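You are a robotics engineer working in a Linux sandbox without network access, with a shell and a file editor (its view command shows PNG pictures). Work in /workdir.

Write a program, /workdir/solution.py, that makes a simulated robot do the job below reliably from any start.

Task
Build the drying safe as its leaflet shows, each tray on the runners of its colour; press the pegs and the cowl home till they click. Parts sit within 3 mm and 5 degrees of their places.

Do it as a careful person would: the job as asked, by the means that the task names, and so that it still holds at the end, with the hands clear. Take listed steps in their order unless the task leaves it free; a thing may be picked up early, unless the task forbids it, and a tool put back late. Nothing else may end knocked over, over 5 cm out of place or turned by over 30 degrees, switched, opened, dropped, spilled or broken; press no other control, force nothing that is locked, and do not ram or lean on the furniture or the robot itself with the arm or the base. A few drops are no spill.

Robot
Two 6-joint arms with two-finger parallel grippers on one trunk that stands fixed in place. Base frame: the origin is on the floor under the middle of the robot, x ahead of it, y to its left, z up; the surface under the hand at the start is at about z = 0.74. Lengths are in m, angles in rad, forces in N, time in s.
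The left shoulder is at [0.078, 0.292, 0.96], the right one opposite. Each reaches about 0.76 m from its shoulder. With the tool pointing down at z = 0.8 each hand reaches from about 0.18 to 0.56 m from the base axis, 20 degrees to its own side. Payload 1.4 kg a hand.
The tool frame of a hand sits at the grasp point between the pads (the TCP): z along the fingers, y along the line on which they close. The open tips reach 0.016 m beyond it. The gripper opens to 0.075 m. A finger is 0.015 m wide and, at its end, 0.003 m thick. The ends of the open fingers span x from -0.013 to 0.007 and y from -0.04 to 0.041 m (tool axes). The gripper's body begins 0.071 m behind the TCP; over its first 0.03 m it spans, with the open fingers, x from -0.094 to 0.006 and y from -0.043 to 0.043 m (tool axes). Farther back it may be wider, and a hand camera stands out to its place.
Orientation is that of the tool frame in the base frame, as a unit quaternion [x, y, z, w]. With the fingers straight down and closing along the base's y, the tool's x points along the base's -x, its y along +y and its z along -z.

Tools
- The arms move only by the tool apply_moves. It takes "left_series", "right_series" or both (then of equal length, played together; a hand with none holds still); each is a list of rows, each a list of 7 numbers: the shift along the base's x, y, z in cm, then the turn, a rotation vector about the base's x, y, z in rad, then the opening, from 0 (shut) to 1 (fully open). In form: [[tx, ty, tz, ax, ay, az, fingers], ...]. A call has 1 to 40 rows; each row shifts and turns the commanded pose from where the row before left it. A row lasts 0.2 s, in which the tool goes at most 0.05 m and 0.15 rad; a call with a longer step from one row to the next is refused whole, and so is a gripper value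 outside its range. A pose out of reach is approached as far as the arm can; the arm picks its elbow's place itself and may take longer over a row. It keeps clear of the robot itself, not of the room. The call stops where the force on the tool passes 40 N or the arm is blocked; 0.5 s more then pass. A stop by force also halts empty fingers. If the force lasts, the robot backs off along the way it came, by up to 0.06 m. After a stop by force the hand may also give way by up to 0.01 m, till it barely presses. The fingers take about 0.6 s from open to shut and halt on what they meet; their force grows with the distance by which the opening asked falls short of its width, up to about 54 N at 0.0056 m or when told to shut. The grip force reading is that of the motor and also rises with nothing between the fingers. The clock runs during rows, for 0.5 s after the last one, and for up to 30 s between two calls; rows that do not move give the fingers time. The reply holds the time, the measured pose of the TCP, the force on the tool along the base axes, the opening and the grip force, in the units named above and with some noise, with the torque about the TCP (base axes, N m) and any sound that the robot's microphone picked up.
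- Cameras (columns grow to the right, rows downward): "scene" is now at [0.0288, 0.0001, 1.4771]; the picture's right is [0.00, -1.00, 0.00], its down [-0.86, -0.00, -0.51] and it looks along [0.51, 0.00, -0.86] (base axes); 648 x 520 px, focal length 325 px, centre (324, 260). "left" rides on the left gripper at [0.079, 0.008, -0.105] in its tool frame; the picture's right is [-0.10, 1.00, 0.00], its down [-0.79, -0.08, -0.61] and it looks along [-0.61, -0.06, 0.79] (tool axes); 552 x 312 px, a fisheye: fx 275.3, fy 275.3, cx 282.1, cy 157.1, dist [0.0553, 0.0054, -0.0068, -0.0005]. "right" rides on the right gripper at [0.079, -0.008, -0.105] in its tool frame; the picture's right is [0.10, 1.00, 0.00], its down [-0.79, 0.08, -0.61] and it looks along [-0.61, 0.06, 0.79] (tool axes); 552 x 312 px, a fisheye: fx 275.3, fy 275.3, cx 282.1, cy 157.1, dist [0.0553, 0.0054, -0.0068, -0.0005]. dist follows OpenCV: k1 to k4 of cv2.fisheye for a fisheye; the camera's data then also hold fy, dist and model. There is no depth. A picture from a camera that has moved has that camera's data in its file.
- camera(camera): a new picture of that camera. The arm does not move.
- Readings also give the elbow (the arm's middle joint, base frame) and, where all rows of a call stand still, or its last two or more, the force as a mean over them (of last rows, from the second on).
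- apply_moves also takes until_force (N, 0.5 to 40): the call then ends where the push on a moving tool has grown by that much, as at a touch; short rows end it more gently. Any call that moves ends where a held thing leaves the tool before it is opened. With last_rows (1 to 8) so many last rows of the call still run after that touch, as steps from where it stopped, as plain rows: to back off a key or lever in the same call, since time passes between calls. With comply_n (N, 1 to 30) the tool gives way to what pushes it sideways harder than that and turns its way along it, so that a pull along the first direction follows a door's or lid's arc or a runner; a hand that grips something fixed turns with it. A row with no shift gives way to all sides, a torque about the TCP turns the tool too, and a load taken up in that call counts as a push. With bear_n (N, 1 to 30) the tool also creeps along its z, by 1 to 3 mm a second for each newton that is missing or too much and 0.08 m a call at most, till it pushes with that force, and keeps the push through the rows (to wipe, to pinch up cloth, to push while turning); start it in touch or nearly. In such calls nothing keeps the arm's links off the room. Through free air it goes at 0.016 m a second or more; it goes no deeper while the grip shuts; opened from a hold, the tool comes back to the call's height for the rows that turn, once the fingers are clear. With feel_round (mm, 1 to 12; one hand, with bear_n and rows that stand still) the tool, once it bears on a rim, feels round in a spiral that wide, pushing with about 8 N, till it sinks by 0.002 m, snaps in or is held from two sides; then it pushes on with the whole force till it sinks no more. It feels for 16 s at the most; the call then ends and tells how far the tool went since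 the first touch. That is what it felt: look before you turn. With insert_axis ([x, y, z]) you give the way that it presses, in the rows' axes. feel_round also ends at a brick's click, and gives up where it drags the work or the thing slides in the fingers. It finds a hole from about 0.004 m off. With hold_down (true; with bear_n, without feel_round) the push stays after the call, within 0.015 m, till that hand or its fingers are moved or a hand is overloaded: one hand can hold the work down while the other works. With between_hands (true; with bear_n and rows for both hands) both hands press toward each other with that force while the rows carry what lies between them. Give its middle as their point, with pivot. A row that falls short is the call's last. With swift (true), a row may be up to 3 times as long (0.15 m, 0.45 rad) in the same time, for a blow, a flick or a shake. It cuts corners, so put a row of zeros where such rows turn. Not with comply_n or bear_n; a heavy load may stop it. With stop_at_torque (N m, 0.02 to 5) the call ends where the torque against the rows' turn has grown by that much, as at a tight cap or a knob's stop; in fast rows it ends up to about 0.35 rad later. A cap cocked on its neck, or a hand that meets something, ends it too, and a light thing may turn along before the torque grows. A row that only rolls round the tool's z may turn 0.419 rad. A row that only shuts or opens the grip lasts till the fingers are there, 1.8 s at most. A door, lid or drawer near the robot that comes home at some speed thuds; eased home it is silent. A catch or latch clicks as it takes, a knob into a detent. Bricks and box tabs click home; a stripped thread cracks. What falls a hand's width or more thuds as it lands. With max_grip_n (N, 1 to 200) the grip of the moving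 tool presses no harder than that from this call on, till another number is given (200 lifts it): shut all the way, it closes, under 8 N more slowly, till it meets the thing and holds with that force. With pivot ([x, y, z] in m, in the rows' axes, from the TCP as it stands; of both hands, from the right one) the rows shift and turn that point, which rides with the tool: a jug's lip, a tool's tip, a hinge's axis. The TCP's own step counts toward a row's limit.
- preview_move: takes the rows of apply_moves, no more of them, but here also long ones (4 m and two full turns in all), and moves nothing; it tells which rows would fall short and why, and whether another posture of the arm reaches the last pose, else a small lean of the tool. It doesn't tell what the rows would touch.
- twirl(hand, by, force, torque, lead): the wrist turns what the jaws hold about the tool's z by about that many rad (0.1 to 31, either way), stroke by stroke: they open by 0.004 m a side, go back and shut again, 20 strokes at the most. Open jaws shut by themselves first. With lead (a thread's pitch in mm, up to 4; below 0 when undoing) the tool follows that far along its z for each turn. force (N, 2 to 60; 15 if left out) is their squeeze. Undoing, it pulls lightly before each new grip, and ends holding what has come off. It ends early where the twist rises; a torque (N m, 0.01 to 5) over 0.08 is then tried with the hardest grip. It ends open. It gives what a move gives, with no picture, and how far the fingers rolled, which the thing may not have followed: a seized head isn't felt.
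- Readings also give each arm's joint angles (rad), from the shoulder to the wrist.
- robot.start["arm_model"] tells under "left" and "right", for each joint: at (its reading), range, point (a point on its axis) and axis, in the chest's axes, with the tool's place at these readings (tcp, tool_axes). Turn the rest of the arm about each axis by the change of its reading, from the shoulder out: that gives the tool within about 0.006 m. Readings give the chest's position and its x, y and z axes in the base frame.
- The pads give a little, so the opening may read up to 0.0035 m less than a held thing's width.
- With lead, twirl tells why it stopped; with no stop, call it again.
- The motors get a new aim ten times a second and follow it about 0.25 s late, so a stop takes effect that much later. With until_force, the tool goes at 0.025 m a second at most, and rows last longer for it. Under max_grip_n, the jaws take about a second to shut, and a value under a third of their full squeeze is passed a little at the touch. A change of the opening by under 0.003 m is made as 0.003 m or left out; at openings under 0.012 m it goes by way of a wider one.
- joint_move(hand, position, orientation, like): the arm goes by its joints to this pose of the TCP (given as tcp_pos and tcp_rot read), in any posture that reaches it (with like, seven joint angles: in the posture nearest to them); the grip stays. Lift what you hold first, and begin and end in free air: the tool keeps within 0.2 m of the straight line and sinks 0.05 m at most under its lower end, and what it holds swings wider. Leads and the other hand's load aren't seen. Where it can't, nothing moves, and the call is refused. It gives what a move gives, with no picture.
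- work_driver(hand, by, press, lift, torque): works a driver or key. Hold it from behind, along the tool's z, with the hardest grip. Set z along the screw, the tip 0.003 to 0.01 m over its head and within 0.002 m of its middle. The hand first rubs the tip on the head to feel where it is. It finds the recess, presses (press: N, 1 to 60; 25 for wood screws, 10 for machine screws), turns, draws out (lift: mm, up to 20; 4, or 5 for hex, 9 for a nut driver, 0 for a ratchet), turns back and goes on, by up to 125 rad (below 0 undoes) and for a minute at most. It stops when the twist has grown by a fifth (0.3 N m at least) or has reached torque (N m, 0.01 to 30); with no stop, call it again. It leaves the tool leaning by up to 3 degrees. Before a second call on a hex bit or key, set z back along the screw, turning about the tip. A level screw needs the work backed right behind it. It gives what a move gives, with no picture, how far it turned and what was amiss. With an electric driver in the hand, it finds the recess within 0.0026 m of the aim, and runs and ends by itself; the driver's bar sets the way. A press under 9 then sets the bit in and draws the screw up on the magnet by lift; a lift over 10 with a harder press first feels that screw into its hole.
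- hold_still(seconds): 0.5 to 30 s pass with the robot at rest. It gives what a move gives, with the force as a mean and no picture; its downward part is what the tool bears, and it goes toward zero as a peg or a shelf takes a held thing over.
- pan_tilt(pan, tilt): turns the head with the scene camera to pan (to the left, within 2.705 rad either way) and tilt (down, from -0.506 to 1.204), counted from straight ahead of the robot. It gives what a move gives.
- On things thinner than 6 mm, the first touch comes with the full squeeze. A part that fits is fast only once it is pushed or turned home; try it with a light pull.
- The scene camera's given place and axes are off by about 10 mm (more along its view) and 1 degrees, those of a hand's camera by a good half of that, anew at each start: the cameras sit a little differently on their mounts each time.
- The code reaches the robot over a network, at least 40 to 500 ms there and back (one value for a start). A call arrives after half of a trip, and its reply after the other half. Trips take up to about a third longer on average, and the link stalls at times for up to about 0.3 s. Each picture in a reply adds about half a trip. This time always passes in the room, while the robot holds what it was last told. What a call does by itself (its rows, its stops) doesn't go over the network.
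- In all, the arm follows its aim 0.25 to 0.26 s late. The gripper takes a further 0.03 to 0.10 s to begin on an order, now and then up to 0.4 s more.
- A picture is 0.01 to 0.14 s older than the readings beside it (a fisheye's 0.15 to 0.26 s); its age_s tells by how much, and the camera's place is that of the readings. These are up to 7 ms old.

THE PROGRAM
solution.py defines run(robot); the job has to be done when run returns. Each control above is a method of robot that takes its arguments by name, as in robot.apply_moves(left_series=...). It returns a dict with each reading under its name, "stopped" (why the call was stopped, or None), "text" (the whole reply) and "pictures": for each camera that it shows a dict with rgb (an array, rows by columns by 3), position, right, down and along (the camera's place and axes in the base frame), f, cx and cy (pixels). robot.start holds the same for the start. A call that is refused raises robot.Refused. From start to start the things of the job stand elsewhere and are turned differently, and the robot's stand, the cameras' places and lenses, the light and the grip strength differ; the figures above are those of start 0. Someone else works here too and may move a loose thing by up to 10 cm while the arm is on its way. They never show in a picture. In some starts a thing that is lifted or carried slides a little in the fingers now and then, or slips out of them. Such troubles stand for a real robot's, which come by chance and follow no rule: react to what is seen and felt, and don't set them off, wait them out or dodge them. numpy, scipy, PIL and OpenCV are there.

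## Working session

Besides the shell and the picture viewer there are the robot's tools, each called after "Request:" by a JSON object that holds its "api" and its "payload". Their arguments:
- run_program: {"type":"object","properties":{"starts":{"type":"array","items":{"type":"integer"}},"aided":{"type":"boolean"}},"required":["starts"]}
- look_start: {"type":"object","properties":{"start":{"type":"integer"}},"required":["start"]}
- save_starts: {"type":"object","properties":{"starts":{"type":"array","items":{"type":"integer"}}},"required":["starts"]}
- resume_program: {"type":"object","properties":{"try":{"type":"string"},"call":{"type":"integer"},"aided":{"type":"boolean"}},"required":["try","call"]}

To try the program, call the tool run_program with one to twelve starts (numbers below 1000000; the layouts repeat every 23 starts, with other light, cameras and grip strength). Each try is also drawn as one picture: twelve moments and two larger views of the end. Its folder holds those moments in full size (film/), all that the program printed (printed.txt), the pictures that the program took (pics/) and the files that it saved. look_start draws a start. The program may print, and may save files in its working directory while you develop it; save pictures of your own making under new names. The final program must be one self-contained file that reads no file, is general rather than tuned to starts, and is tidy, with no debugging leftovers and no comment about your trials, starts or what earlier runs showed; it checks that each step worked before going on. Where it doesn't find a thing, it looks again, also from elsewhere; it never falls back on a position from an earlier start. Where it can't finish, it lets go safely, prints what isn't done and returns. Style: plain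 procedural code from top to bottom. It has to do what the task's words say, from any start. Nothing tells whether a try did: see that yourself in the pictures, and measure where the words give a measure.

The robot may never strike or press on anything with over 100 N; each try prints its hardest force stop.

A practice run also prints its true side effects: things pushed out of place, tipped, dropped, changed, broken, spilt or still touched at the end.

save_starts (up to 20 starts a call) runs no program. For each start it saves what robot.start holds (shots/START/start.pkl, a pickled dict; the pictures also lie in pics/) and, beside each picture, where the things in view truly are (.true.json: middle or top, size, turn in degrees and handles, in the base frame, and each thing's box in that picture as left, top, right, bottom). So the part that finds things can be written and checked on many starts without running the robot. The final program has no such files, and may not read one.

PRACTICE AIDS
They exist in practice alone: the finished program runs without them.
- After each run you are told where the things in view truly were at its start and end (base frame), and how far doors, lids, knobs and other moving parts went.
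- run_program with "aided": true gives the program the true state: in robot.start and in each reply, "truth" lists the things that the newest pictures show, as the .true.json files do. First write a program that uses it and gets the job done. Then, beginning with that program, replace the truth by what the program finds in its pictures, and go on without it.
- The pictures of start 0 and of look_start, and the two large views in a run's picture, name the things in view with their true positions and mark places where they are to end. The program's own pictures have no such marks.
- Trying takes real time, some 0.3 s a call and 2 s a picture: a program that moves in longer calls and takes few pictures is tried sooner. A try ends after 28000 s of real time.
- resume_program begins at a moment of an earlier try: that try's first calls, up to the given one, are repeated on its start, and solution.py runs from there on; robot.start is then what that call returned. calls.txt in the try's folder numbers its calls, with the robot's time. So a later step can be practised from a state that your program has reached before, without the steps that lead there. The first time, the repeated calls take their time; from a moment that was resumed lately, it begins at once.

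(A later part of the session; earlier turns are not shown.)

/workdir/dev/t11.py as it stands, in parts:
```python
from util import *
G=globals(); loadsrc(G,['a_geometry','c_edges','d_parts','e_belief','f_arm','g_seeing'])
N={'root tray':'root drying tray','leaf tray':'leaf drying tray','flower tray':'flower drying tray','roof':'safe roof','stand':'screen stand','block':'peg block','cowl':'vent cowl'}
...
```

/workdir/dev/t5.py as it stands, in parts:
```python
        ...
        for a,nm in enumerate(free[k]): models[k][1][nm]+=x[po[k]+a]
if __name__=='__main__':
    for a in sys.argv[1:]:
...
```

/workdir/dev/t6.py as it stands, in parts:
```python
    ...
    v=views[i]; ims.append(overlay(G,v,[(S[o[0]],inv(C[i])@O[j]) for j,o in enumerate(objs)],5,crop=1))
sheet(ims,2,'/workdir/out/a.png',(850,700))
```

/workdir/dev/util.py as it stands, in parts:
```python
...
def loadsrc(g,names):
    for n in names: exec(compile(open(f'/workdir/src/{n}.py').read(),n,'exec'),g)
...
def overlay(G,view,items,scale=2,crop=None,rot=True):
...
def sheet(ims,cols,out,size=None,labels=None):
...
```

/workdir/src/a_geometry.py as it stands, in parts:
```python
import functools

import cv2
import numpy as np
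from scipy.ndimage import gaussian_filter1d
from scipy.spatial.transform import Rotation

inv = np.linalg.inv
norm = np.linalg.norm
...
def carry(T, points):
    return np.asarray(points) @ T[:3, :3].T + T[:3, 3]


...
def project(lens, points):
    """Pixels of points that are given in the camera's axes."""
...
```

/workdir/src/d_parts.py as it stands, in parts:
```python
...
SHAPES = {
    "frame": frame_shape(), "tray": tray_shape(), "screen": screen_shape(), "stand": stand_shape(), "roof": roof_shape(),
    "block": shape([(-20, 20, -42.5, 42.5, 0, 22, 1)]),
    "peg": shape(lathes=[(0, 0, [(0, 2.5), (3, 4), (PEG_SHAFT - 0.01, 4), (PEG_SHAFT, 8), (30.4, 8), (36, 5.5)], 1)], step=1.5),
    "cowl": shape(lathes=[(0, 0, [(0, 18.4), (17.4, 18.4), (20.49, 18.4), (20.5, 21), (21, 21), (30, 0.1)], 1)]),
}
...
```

Request:
{"api": "run_program", "payload": {"starts": [0,1,2]}}

```text
start 0: the program ran to its end; ended at 842 s after 514 calls; force stops 0; side effects: safe left is still touched; picture: runs/010_start0/film.png
truly, at the start (base frame, m): mesh screen middle [0.538, -0.227, 0.799], turned 17.0 degrees; mesh screen middle [0.549, -0.261, 0.799], turned 17.0 degrees; mesh screen middle [0.56, -0.296, 0.799], turned 17.0 degrees; mesh screen middle [0.57, -0.33, 0.799], turned 17.0 degrees; root drying tray middle [0.577, 0.158, 0.751], turned -80.0 degrees; leaf drying tray middle [0.353, 0.312, 0.751], turned -113.0 degrees; flower drying tray middle [0.37, 0.026, 0.751], turned -120.0 degrees; safe roof middle [0.357, -0.304, 0.757], turned -91.0 degrees; roof peg middle [0.494, 0.338, 0.76], turned -111.0 degrees; roof peg middle [0.477, 0.294, 0.76], turned -111.0 degrees; vent cowl middle [0.648, 0.286, 0.755], turned -84.0 degrees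; peg block middle [0.485, 0.316, 0.751], turned -111.0 degrees; top board middle [0.537, -0.62, 0.76], turned 0.0 degrees; screen stand middle [0.554, -0.279, 0.758], turned -73.0 degrees; corrugated card middle [0.537, -0.706, 0.756], turned 0.0 degrees
truly, at the end (base frame, m): mesh screen middle [0.528, 0.016, 0.804], turned 0.0 degrees; mesh screen middle [0.56, -0.108, 0.91], turned -1.0 degrees; mesh screen middle [0.56, -0.296, 0.799], turned 17.0 degrees; mesh screen middle [0.57, -0.33, 0.799], turned 17.0 degrees; root drying tray middle [0.528, -0.05, 0.775], turned -90.0 degrees; leaf drying tray middle [0.528, -0.05, 0.805], turned -90.0 degrees; flower drying tray middle [0.527, -0.051, 0.835], turned -90.0 degrees; safe roof middle [0.357, -0.304, 0.757], turned -91.0 degrees; roof peg middle [0.477, 0.294, 0.76], turned -111.0 degrees; vent cowl middle [0.648, 0.286, 0.755], turned -84.0 degrees; drying safe leaflet middle [0.782, -0.118, 0.873], turned -94.0 degrees; screen stand middle [0.554, -0.278, 0.758], turned -73.0 degrees; peg block middle [0.485, 0.316, 0.751], turned -111.0 degrees
Not done: right screen

start 1: the program ran to its end; ended at 592 s after 426 calls; force stops 1, the hardest at 40 N; side effects: none; picture: runs/010_start1/film.png
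truly, at the start (base frame, m): mesh screen middle [0.538, -0.241, 0.799], turned 1.0 degrees; mesh screen middle [0.539, -0.277, 0.799], turned 1.0 degrees; mesh screen middle [0.539, -0.313, 0.799], turned 1.0 degrees; mesh screen middle [0.54, -0.349, 0.799], turned 1.0 degrees; root drying tray middle [0.639, 0.161, 0.751], turned -96.0 degrees; leaf drying tray middle [0.349, 0.318, 0.751], turned -115.0 degrees; flower drying tray middle [0.38, 0.163, 0.751], turned -78.0 degrees; safe roof middle [0.359, -0.252, 0.757], turned -91.0 degrees; roof peg middle [0.478, 0.344, 0.76], turned -79.0 degrees; roof peg middle [0.487, 0.297, 0.76], turned -79.0 degrees; vent cowl middle [0.673, 0.28, 0.755], turned -82.0 degrees; peg block middle [0.483, 0.321, 0.751], turned -79.0 degrees; screen stand middle [0.539, -0.295, 0.758], turned -89.0 degrees; top board middle [0.537, -0.62, 0.76], turned 0.0 degrees; hopper lid middle [0.412, 0.515, 0.749], turned -90.0 degrees; corrugated card middle [0.537, -0.706, 0.756], turned 0.0 degrees
truly, at the end (base frame, m): mesh screen middle [0.528, 0.016, 0.803], turned 0.0 degrees; mesh screen middle [0.461, -0.05, 0.803], turned 90.0 degrees; root drying tray middle [0.527, -0.05, 0.775], turned -90.0 degrees; leaf drying tray middle [0.528, -0.05, 0.805], turned -90.0 degrees; flower drying tray middle [0.528, -0.049, 0.835], turned -90.0 degrees; safe roof middle [0.526, -0.051, 0.871], turned -90.0 degrees; roof peg middle [0.478, 0.344, 0.76], turned -79.0 degrees; roof peg middle [0.487, 0.297, 0.76], turned -79.0 degrees; vent cowl middle [0.673, 0.28, 0.755], turned -82.0 degrees; drying safe leaflet middle [0.744, -0.169, 0.873], turned -92.0 degrees; screen stand middle [0.539, -0.295, 0.758], turned -89.0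 degrees; peg block middle [0.483, 0.321, 0.751], turned -79.0 degrees

start 2: the program ran to its end; ended at 619 s after 404 calls; force stops 0; side effects: none; picture: runs/010_start2/film.png
truly, at the start (base frame, m): mesh screen middle [0.53, -0.216, 0.799], turned 16.0 degrees; mesh screen middle [0.54, -0.251, 0.799], turned 16.0 degrees; mesh screen middle [0.55, -0.285, 0.799], turned 16.0 degrees; mesh screen middle [0.56, -0.32, 0.799], turned 16.0 degrees; root drying tray middle [0.518, 0.147, 0.751], turned -93.0 degrees; leaf drying tray middle [0.326, 0.3, 0.751], turned -94.0 degrees; flower drying tray middle [0.349, 0.096, 0.751], turned -97.0 degrees; safe roof middle [0.377, -0.258, 0.757], turned -90.0 degrees; roof peg middle [0.495, 0.352, 0.76], turned -122.0 degrees; roof peg middle [0.47, 0.311, 0.76], turned -122.0 degrees; vent cowl middle [0.689, 0.18, 0.755], turned -64.0 degrees; peg block middle [0.482, 0.331, 0.751], turned -122.0 degrees; top board middle [0.537, -0.62, 0.76], turned 0.0 degrees; screen stand middle [0.545, -0.268, 0.758], turned -74.0 degrees; corrugated card middle [0.537, -0.706, 0.756], turned 0.0 degrees
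truly, at the end (base frame, m): mesh screen middle [0.526, 0.016, 0.803], turned 0.0 degrees; mesh screen middle [0.461, -0.051, 0.803], turned 90.0 degrees; root drying tray middle [0.528, -0.051, 0.775], turned -90.0 degrees; leaf drying tray middle [0.528, -0.051, 0.805], turned -90.0 degrees; flower drying tray middle [0.528, -0.049, 0.835], turned -90.0 degrees; safe roof middle [0.527, -0.05, 0.871], turned -90.0 degrees; roof peg middle [0.495, 0.352, 0.76], turned -122.0 degrees; roof peg middle [0.47, 0.311, 0.76], turned -122.0 degrees; vent cowl middle [0.689, 0.18, 0.755], turned -64.0 degrees; drying safe leaflet middle [0.768, -0.155, 0.873], turned -92.0 degrees; screen stand middle [0.545, -0.268, 0.758], turned -74.0 degrees; peg block middle [0.482, 0.331, 0.751], turned -122.0 degrees
```

```bash
cd /workdir
for s in 0 1 2; do grep -E "####|END|TEXT" runs/010_start$s/log.txt | cut -c1-220; done
```

```text
[1|1]  #### STEP survey real 1s cpu 1s
[26|52]  #### STEP root tray real 32s cpu 6s
[60|115]  #### STEP leaf tray real 76s cpu 10s
[99|191]  #### STEP flower tray real 132s cpu 16s
[143|273]  #### STEP left screen real 190s cpu 22s
[295|508]  #### STEP right screen real 381s cpu 40s
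[514|840]  END ['survey', 'root tray', 'leaf tray', 'flower tray', 'left screen'] real 672s cpu 63s
[1|1]  #### STEP survey real 0s cpu 1s
[26|41]  #### STEP root tray real 27s cpu 5s
[69|102]  #### STEP leaf tray real 75s cpu 10s
[106|159]  #### STEP flower tray real 122s cpu 15s
[141|213]  #### STEP left screen real 163s cpu 21s
[200|290]  #### STEP right screen real 233s cpu 28s
[255|357]  #### STEP back screen real 296s cpu 35s
[324|446]  #### STEP front screen real 372s cpu 44s
[341|485]  TEXT ['stopped in row 2 (left hand): the force on the tool passed its limit at 40 N (the readings are from after the stop); the commanded pose is now the measured one']
[385|536]  #### STEP roof real 451s cpu 60s
[426|592]  END ['survey', 'root tray', 'leaf tray', 'flower tray', 'left screen', 'right screen', 'back screen', 'front screen', 'roof'] real 501s cpu 66s
[1|1]  #### STEP survey real 0s cpu 1s
[26|45]  #### STEP root tray real 30s cpu 6s
[59|97]  #### STEP leaf tray real 69s cpu 10s
[110|176]  #### STEP flower tray real 131s cpu 16s
[152|244]  #### STEP left screen real 182s cpu 22s
[212|330]  #### STEP right screen real 252s cpu 28s
[269|408]  #### STEP back screen real 318s cpu 35s
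[327|493]  #### STEP front screen real 385s cpu 41s
[369|564]  #### STEP roof real 441s cpu 50s
[404|618]  END ['survey', 'root tray', 'leaf tray', 'flower tray', 'left screen', 'right screen', 'back screen', 'front screen', 'roof'] real 487s cpu 55s
```

View /workdir/runs/010_start1/film.png

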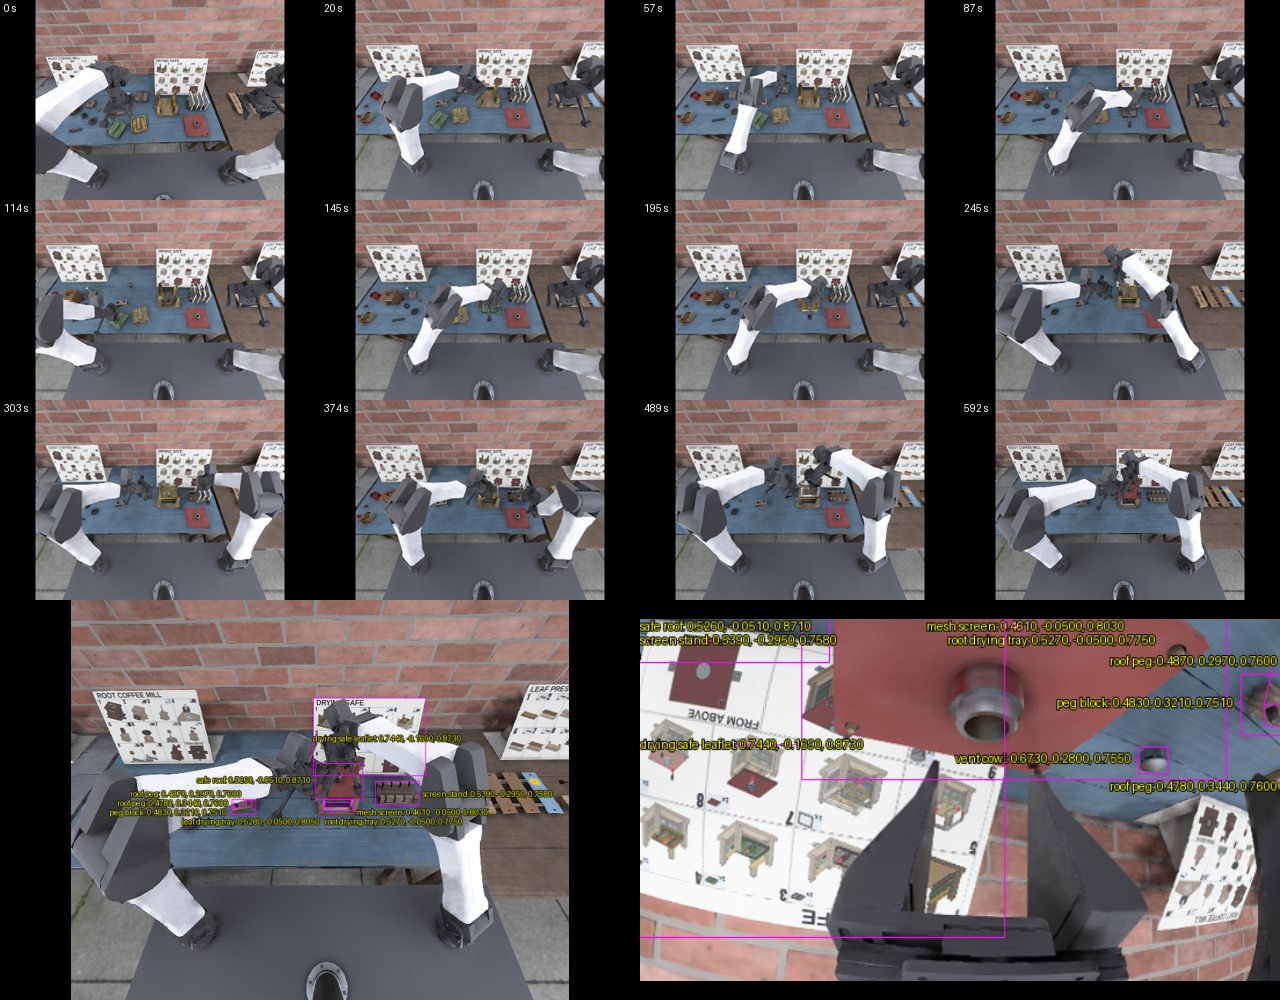

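```bash
cd /workdir; cat > dev/lg.sh <<'E'
#!/bin/bash
# lg.sh run from to [regex]   : log lines of calls from..to
awk -v a=$2 -v b=$3 '{split(substr($1,2),p,"|"); if(p[1]>=a&&p[1]<=b) print}' /workdir/runs/$1/log.txt | grep -E "${4:-.}" | sed -E 's/ +/ /g; s/\[ /[/g; s/\. / /g; s/\.\]/]/g; s/\|[0-9]+\]/]/; s/ sd \[[^]]*\]$//' | cut -c1-150
E
chmod +x dev/lg.sh; dev/lg.sh 010_start0 143 215 | grep -v "move" | head -90
```

```text
[143] #### STEP left screen real 190s cpu 22s
[143] find stand
[145] see r stand OK q0.70 chi1 [7.7 -1.6 0 -0.2 0 1.5]
[145] =find True
[145] plan right 1 screen (array([-8., 0., 96]), 'pitch', 35, 'yaw', 0)
[145] take right 1 screen
[145] set_grip right 0.022
[148] see r stand OK q0.67 chi2 [-0.6 -1.3 0.2 0.1 0 -0 ]
[148] see r 1 screen OK q0.52 chi5 [-6.5 -0.6 2.9 -0.4 -1.2 0.1]
[150] see r stand OK q0.66 chi2 [-0.3 0.2 0.4 0.1 0.1 -0.1]
[150] see r 1 screen OK q0.57 chi45 [-4.1 1 3.4 1 -0.2 -0 ]
[151] =take False
[151] find stand
[153] see r stand OK q0.67 chi3 [0.1 -1.8 0 -0.2 -0.2 -0.1]
[153] =find True
[153] plan right 1 screen (array([-8., 0., 96]), 'pitch', 35, 'yaw', 0)
[153] take right 1 screen
[153] set_grip right 0.022
[155] see r stand OK q0.64 chi14 [0.9 2.1 -0.4 -0 -0.3 0.6]
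[155] see r 1 screen OK q0.53 chi18 [-3.1 0.1 3.1 -0.2 -2.3 -0.3]
[157] see r stand OK q0.63 chi1 [0.1 -0.6 -0 -0 0.1 0 ]
[157] see r 1 screen OK q0.55 chi5 [-0.3 0 0.6 -0.1 0.1 -0.1]
[159] see r stand OK q0.62 chi18 [-0.9 -1.3 -0.2 0.2 0.1 -0.2]
[159] see r 1 screen OK q0.56 chi5 [-0 0.1 -0.9 0 0 0.1]
[160] lift right 1 screen
[160] set_grip right 0
[163] see r 1 screen OK q0.63 chi4 [-4 -0.7 -1.4 -0.2 1.6 0.4]
[163] =lift True
[163] =take True
[164] set_grip left 0.075
[167] see l frame OK q0.68 chi4 [-1.3 -2.4 0 -0.1 0.2 -0.4]
[167] see l 1 screen OK q0.60 chi8 [3.2 0.1 -1.8 0.5 -0.8 0.3]
[168] see r frame OK q0.67 chi17 [3.5 0.4 -1.4 -0.1 0.2 -0 ]
[168] see r 1 screen OK q0.50 chi5 [-1.3 0.2 0.1 0.1 0.6 -0.1]
[168] =observe True 1 screen [2.8 65.7 128.3 0 -0.6 -0.1]
[168] set_grip left 0.075
[170] see l frame OK q0.65 chi2 [-0.2 -1.2 0.3 -0.1 -0.1 -0.1]
[170] see l 1 screen OK q0.69 chi6 [0.5 -0 0 0.2 0.2 0.5]
[171] see r frame OK q0.70 chi2 [-0.6 0 0.1 -0 0.5 -0.1]
[171] see r 1 screen OK q0.48 chi20 [-5.6 0.1 1.4 0.3 0.9 0.1]
[171] =observe True 1 screen [2.7 65.8 128.2 0 -0.5 -0 ]
[171] align
[176] see l frame OK q0.64 chi1 [0.1 -0.2 0.1 -0.1 -0.1 0 ]
[176] see l 1 screen OK q0.69 chi3 [0.2 0.3 0.1 0.3 -0 0.4]
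[177] see r frame OK q0.73 chi4 [0.7 -0.1 -0.4 -0.1 0.1 -0 ]
[177] see r 1 screen OK q0.56 chi12 [-4.5 -0.1 1.1 -0 0.8 0.1]
[177] =observe True 1 screen [-0.7 65.3 117.7 -0.1 0 0.2]
[182] see l frame OK q0.62 chi10 [0.3 -0.4 0.4 -0 -0.1 -0.1]
[182] see l 1 screen OK q0.70 chi4 [0.4 -0 0.2 -0.2 -0.2 0.4]
[183] see r frame OK q0.68 chi3 [1.5 -0.4 -0.8 -0.4 -0.4 -0.4]
[183] see r 1 screen OK q0.52 chi21 [-5.8 -0 1.4 0 0.9 0.2]
[183] =observe True 1 screen [0.2 66.1 115.8 -0.1 -0 0.2]
[188] see l frame OK q0.63 chi5 [0.3 -0.1 0.2 -0 -0.1 -0.1]
[188] see l 1 screen OK q0.67 chi3 [0.4 -0.7 0.2 -0.1 -0.1 0.4]
[189] see r frame OK q0.69 chi3 [0.7 0.1 0 -0 -0.1 0 ]
[189] see r 1 screen OK q0.67 chi44 [-7.5 -0 1.9 0.1 1.1 0.2]
[189] =observe True 1 screen [-7.5 65.8 119.7 0.1 1.2 0.2]
[194] see l frame OK q0.64 chi4 [0.3 -0 0.2 -0.1 -0.1 -0 ]
[194] see l 1 screen OK q0.70 chi36 [7.6 -0.5 -1.9 -0.5 -1.3 0.3]
[195] see r frame OK q0.69 chi2 [0.9 -0.6 -0.2 -0.2 0 -0.3]
[195] see r 1 screen OK q0.51 chi8 [-1 0.4 -0.1 0 0.4 -0.3]
[195] =observe True 1 screen [6.4 66.3 114.1 -0.1 -1 -0.1]
[200] see l frame OK q0.64 chi3 [0.3 0 0.1 -0 -0.1 -0 ]
[200] see l 1 screen OK q0.69 chi3 [0.6 -0.8 -0.2 -0.2 -0.1 0.3]
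[201] see r frame OK q0.73 chi6 [0.8 -0.1 -0.4 -0.3 0.2 -0.2]
[201] see r 1 screen OK q0.61 chi51 [-8.5 -0.1 2.3 0.2 1.3 0.1]
[201] =observe True 1 screen [-8.2 64.9 115.4 -0.1 1.4 0.2]
[201] =align False [-8.2 -1.2 -1.5 -0.1 1.4 0.2] 13.8
[202] =advance 7.2 [-4.4 -2.4 5.6 -0.2 0.7 0.1]
[203] see l frame OK q0.65 chi7 [0.4 0.1 0.2 -0 -0.1 -0 ]
[203] see l 1 screen OK q0.71 chi46 [7 1.3 -1.8 -0.2 -1.2 0.3]
[204] see r frame OK q0.73 chi10 [1 -0.9 -0.2 -0.1 0.1 -0.2]
[204] see r 1 screen OK q0.62 chi47 [-8.3 -0.1 2.1 0 1.1 -0.1]
[204] =observe True 1 screen [-5.5 65.1 113.6 -0.1 0.7 0.2]
[204] align
[209] see l frame OK q0.65 chi2 [0.1 0.2 0.1 -0 -0 -0 ]
[209] see l 1 screen OK q0.69 chi43 [8.8 -1.1 -1.7 -0.5 -1.2 0.1]
[210] see r frame OK q0.71 chi2 [0.1 -0.2 -0.6 -0.4 -0.1 -0.1]
[210] see r 1 screen OK q0.48 chi9 [-3.3 0.3 0.5 -0 0.5 -0.1]
[210] =observe True 1 screen [8.7 66.1 114.4 -0.1 -1.2 -0.1]
[215] see l frame OK q0.65 chi8 [-0.1 0.5 -0 -0.1 0 0.1]
[215] see l 1 screen OK q0.71 chi1 [0.5 -0.4 -0.4 -0.1 -0.1 0.1]
```

```bash
cd /workdir; cat > dev/ov.py <<'E'
"""ov.py cols size run:call[:name[:raw]] ... -> out/a.png ; fitted edges of all things seen in that picture, cropped to name"""
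from util import *
G=globals(); loadsrc(G,['a_geometry','c_edges','d_parts'])
def load(run,call):
    V=[v for v in pickle.load(open(f'/workdir/runs/{run}/views.pkl','rb'))[0] if v[0]==call]
    fs=sorted(glob.glob(f'/workdir/runs/{run}/pics/{call:03d}_*.png')); rgb=cv2.imread(fs[0])[...,::-1].astype(np.float32)
    view={'rgb':rgb,'soft':cv2.GaussianBlur(rgb,(0,0),0.6),'dist':None if 'scene' in fs[0] else 1}
    if V: view.update(V[0][7])
    return view,V
if __name__=='__main__':
    cols,size=int(sys.argv[1]),int(sys.argv[2]); ims=[]
    for a in sys.argv[3:]:
        a=a.split(':'); view,V=load(a[0],int(a[1])); name=a[2] if len(a)>2 else None
        V=sorted(V,key=lambda v:not(name and name in v[2])); items=[(SHAPES[v[2].split()[-1]],v[4]) for v in V]
        if len(a)>3 and items:
            p=(project(view,carry(items[0][1],items[0][0]['points']))); lo=np.maximum(p.min(0)-15,0).astype(int); hi=(p.max(0)+15).astype(int)
            im=cv2.resize(view['rgb'][lo[1]:hi[1],lo[0]:hi[0]].astype(np.uint8),None,fx=4,fy=4,interpolation=cv2.INTER_CUBIC)[::-1,::-1]
        else: im=overlay(G,view,items,3,crop=1 if name else None)
        ims.append(im)
    sheet(ims,cols,'/workdir/out/a.png',(size,size if any(':'in a[a.index(':')+1:] for a in sys.argv[3:]) else size*0.6),[a[4:] for a in sys.argv[3:]])
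E
cd dev; ls ../runs/010_start0/pics | sed -n 20,26p; python ov.py 4 460 010_start0:189:screen 010_start0:189:screen:raw 010_start0:188:screen 010_start0:188:screen:raw 010_start0:150:screen 010_start0:150:screen:raw 010_start0:167:frame 010_start0:189:frame
```

```text
017_left.png
018_left.json
018_left.png
021_right.json
021_right.png
023_right.json
023_right.pngTraceback (most recent call last):
  File "/workdir/dev/ov.py", line 13, in <module>
    a=a.split(':'); view,V=load(a[0],int(a[1])); name=a[2] if len(a)>2 else None
                           ~~~~^^^^^^^^^^^^^^^^
  File "/workdir/dev/ov.py", line 6, in load
    fs=sorted(glob.glob(f'/workdir/runs/{run}/pics/{call:03d}_*.png')); rgb=cv2.imread(fs[0])[...,::-1].astype(np.float32)
                                                                                       ~~^^^
IndexError: list index out of range
```

View /workdir/out/a.png

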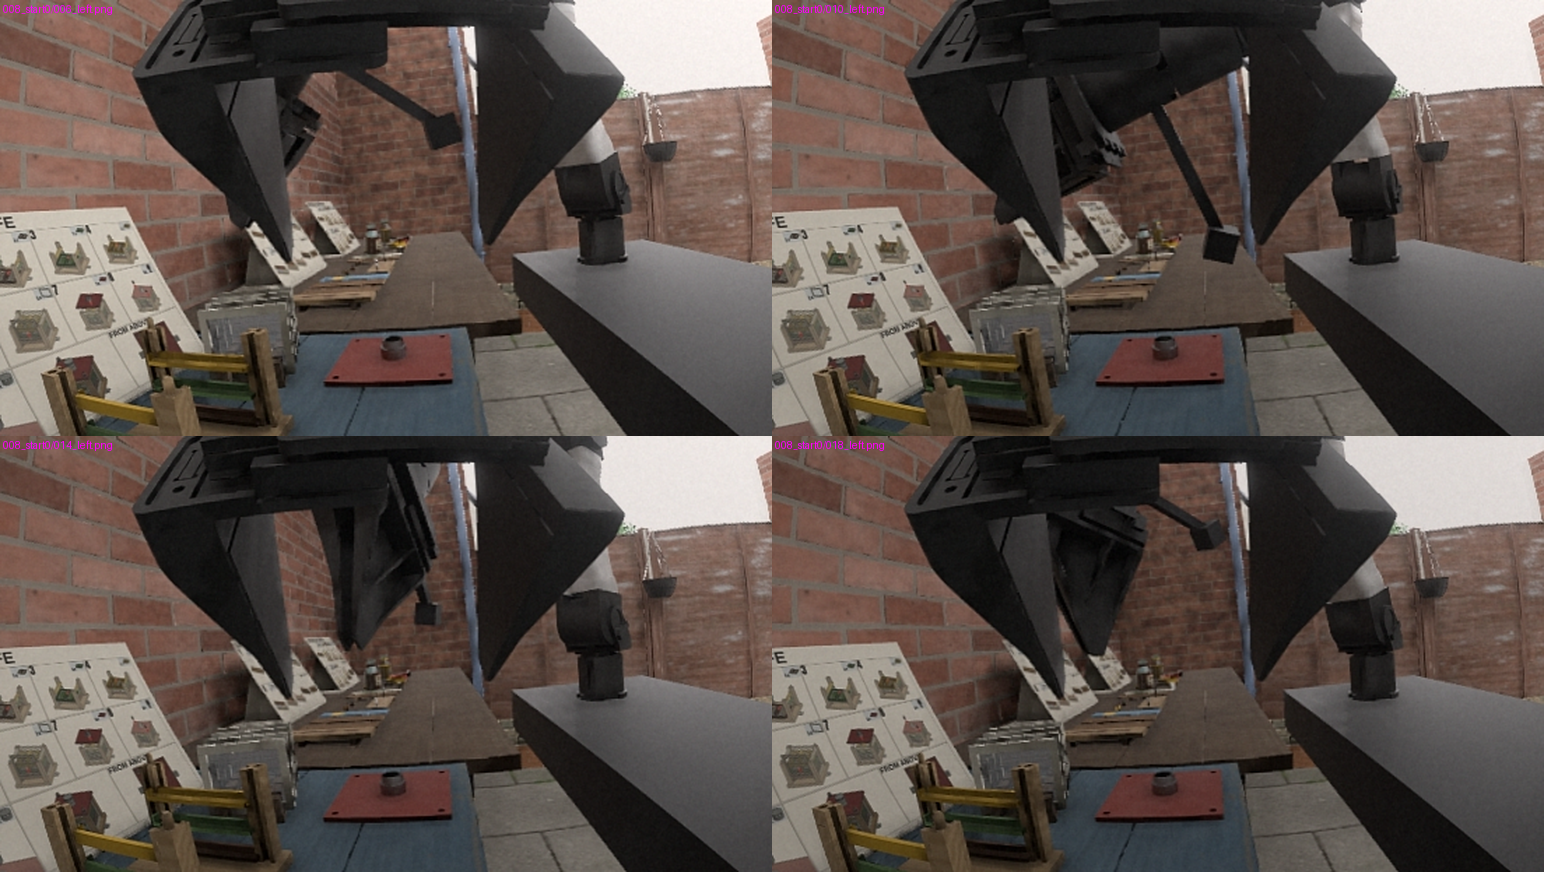

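```bash
cd /workdir; ls runs/010_start0/pics/*.png | wc -l; grep -c camera runs/010_start0/calls.txt; ls runs/010_start0/pics/*.png | head -8 | xargs -n1 basename | tr '\n' ' '; grep -n camera runs/010_start0/calls.txt | head -3; ls runs/010_start0/pics/*.png | tail -2; du -sh runs; df -h /workdir | tail -1
```

```text
201
198
000_left.png 000_right.png 000_scene.png 005_scene.png 006_left.png 009_left.png 010_left.png 012_left.png 4:4 7.2 s camera
5:5 9.2 s camera
7:7 14.4 s camera
runs/010_start0/pics/564_left.png
runs/010_start0/pics/565_right.png
344M	runs
/dev/vda        252G  1.8G   80G   3% /
```

```bash
cd /workdir/dev; python - <<'E'
s=open('ov.py').read()
s=s.replace("fs=sorted(glob.glob(f'/workdir/runs/{run}/pics/{call:03d}_*.png')); rgb","fs=[picfile(run,call)]; rgb")
s=s.replace("def load(","""import functools
@functools.lru_cache(None)
def picmap(run):
    calls=[int(l.split()[0]) for l in open(f'/workdir/runs/{run}/calls.txt') if l.split()[-1]=='camera']
    fs=sorted(glob.glob(f'/workdir/runs/{run}/pics/*.png'),key=lambda f:int(os.path.basename(f).split('_')[0]))
    return dict(zip(calls[::-1],fs[::-1]))
def picfile(run,call): return picmap(run)[call]
def load(""")
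open('ov.py','w').write(s)
E
rm ../out/a.png; python ov.py 4 400 010_start0:189:screen 010_start0:189:screen:raw 010_start0:188:screen 010_start0:188:screen:raw 010_start0:150:screen 010_start0:150:screen:raw 010_start0:167:frame 010_start0:189:frame
```

```text
(no output)
```

View /workdir/out/a.png

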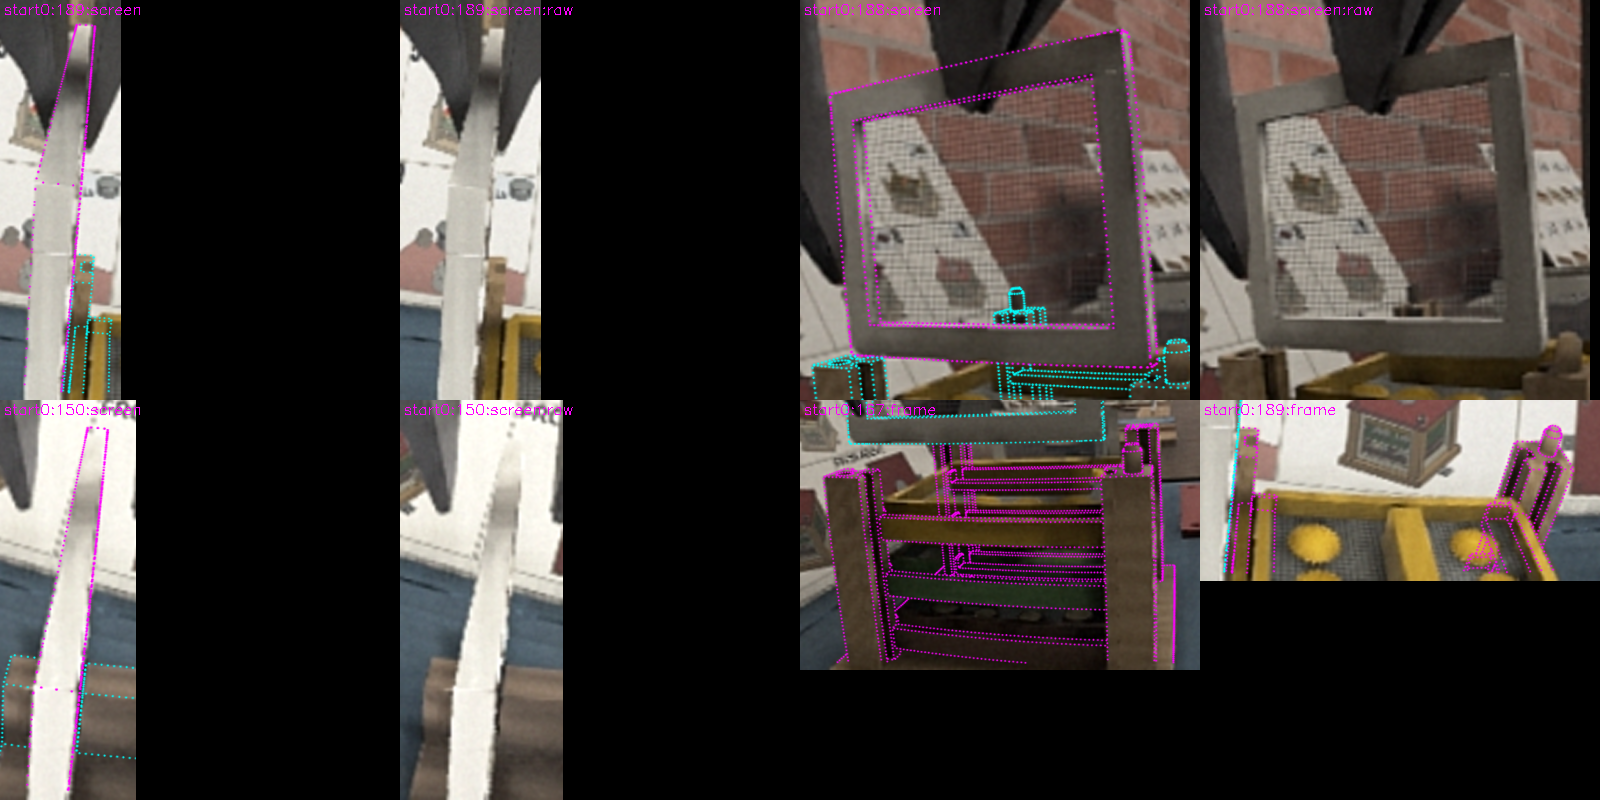

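```bash
cd /workdir; ls; ls src dev runs; wc -l src/*
```

```text
dev
out
pics
runs
shots
solution.py
src
start0
dev:
ba.py
base0.py
base1.py
build.py
crop.py
hooks.py
kin.py
lg.sh
models.py
mont.py
ov.py
t1.py
t10.py
t11.py
t2.py
t3.py
t4.py
t5.py
t6.py
t7.py
t8.py
t9.py
util.py
zoom.py

runs:
003_start1
004_start0
005_start0
006_start0
007_start0
008_start0
009_start0
010_start0
010_start1
010_start2

src:
a_geometry.py
c_edges.py
d_parts.py
e_belief.py
f_arm.py
g_seeing.py
h_job.py
  117 src/a_geometry.py
  211 src/c_edges.py
  117 src/d_parts.py
   96 src/e_belief.py
  263 src/f_arm.py
  257 src/g_seeing.py
  309 src/h_job.py
 1370 total
```

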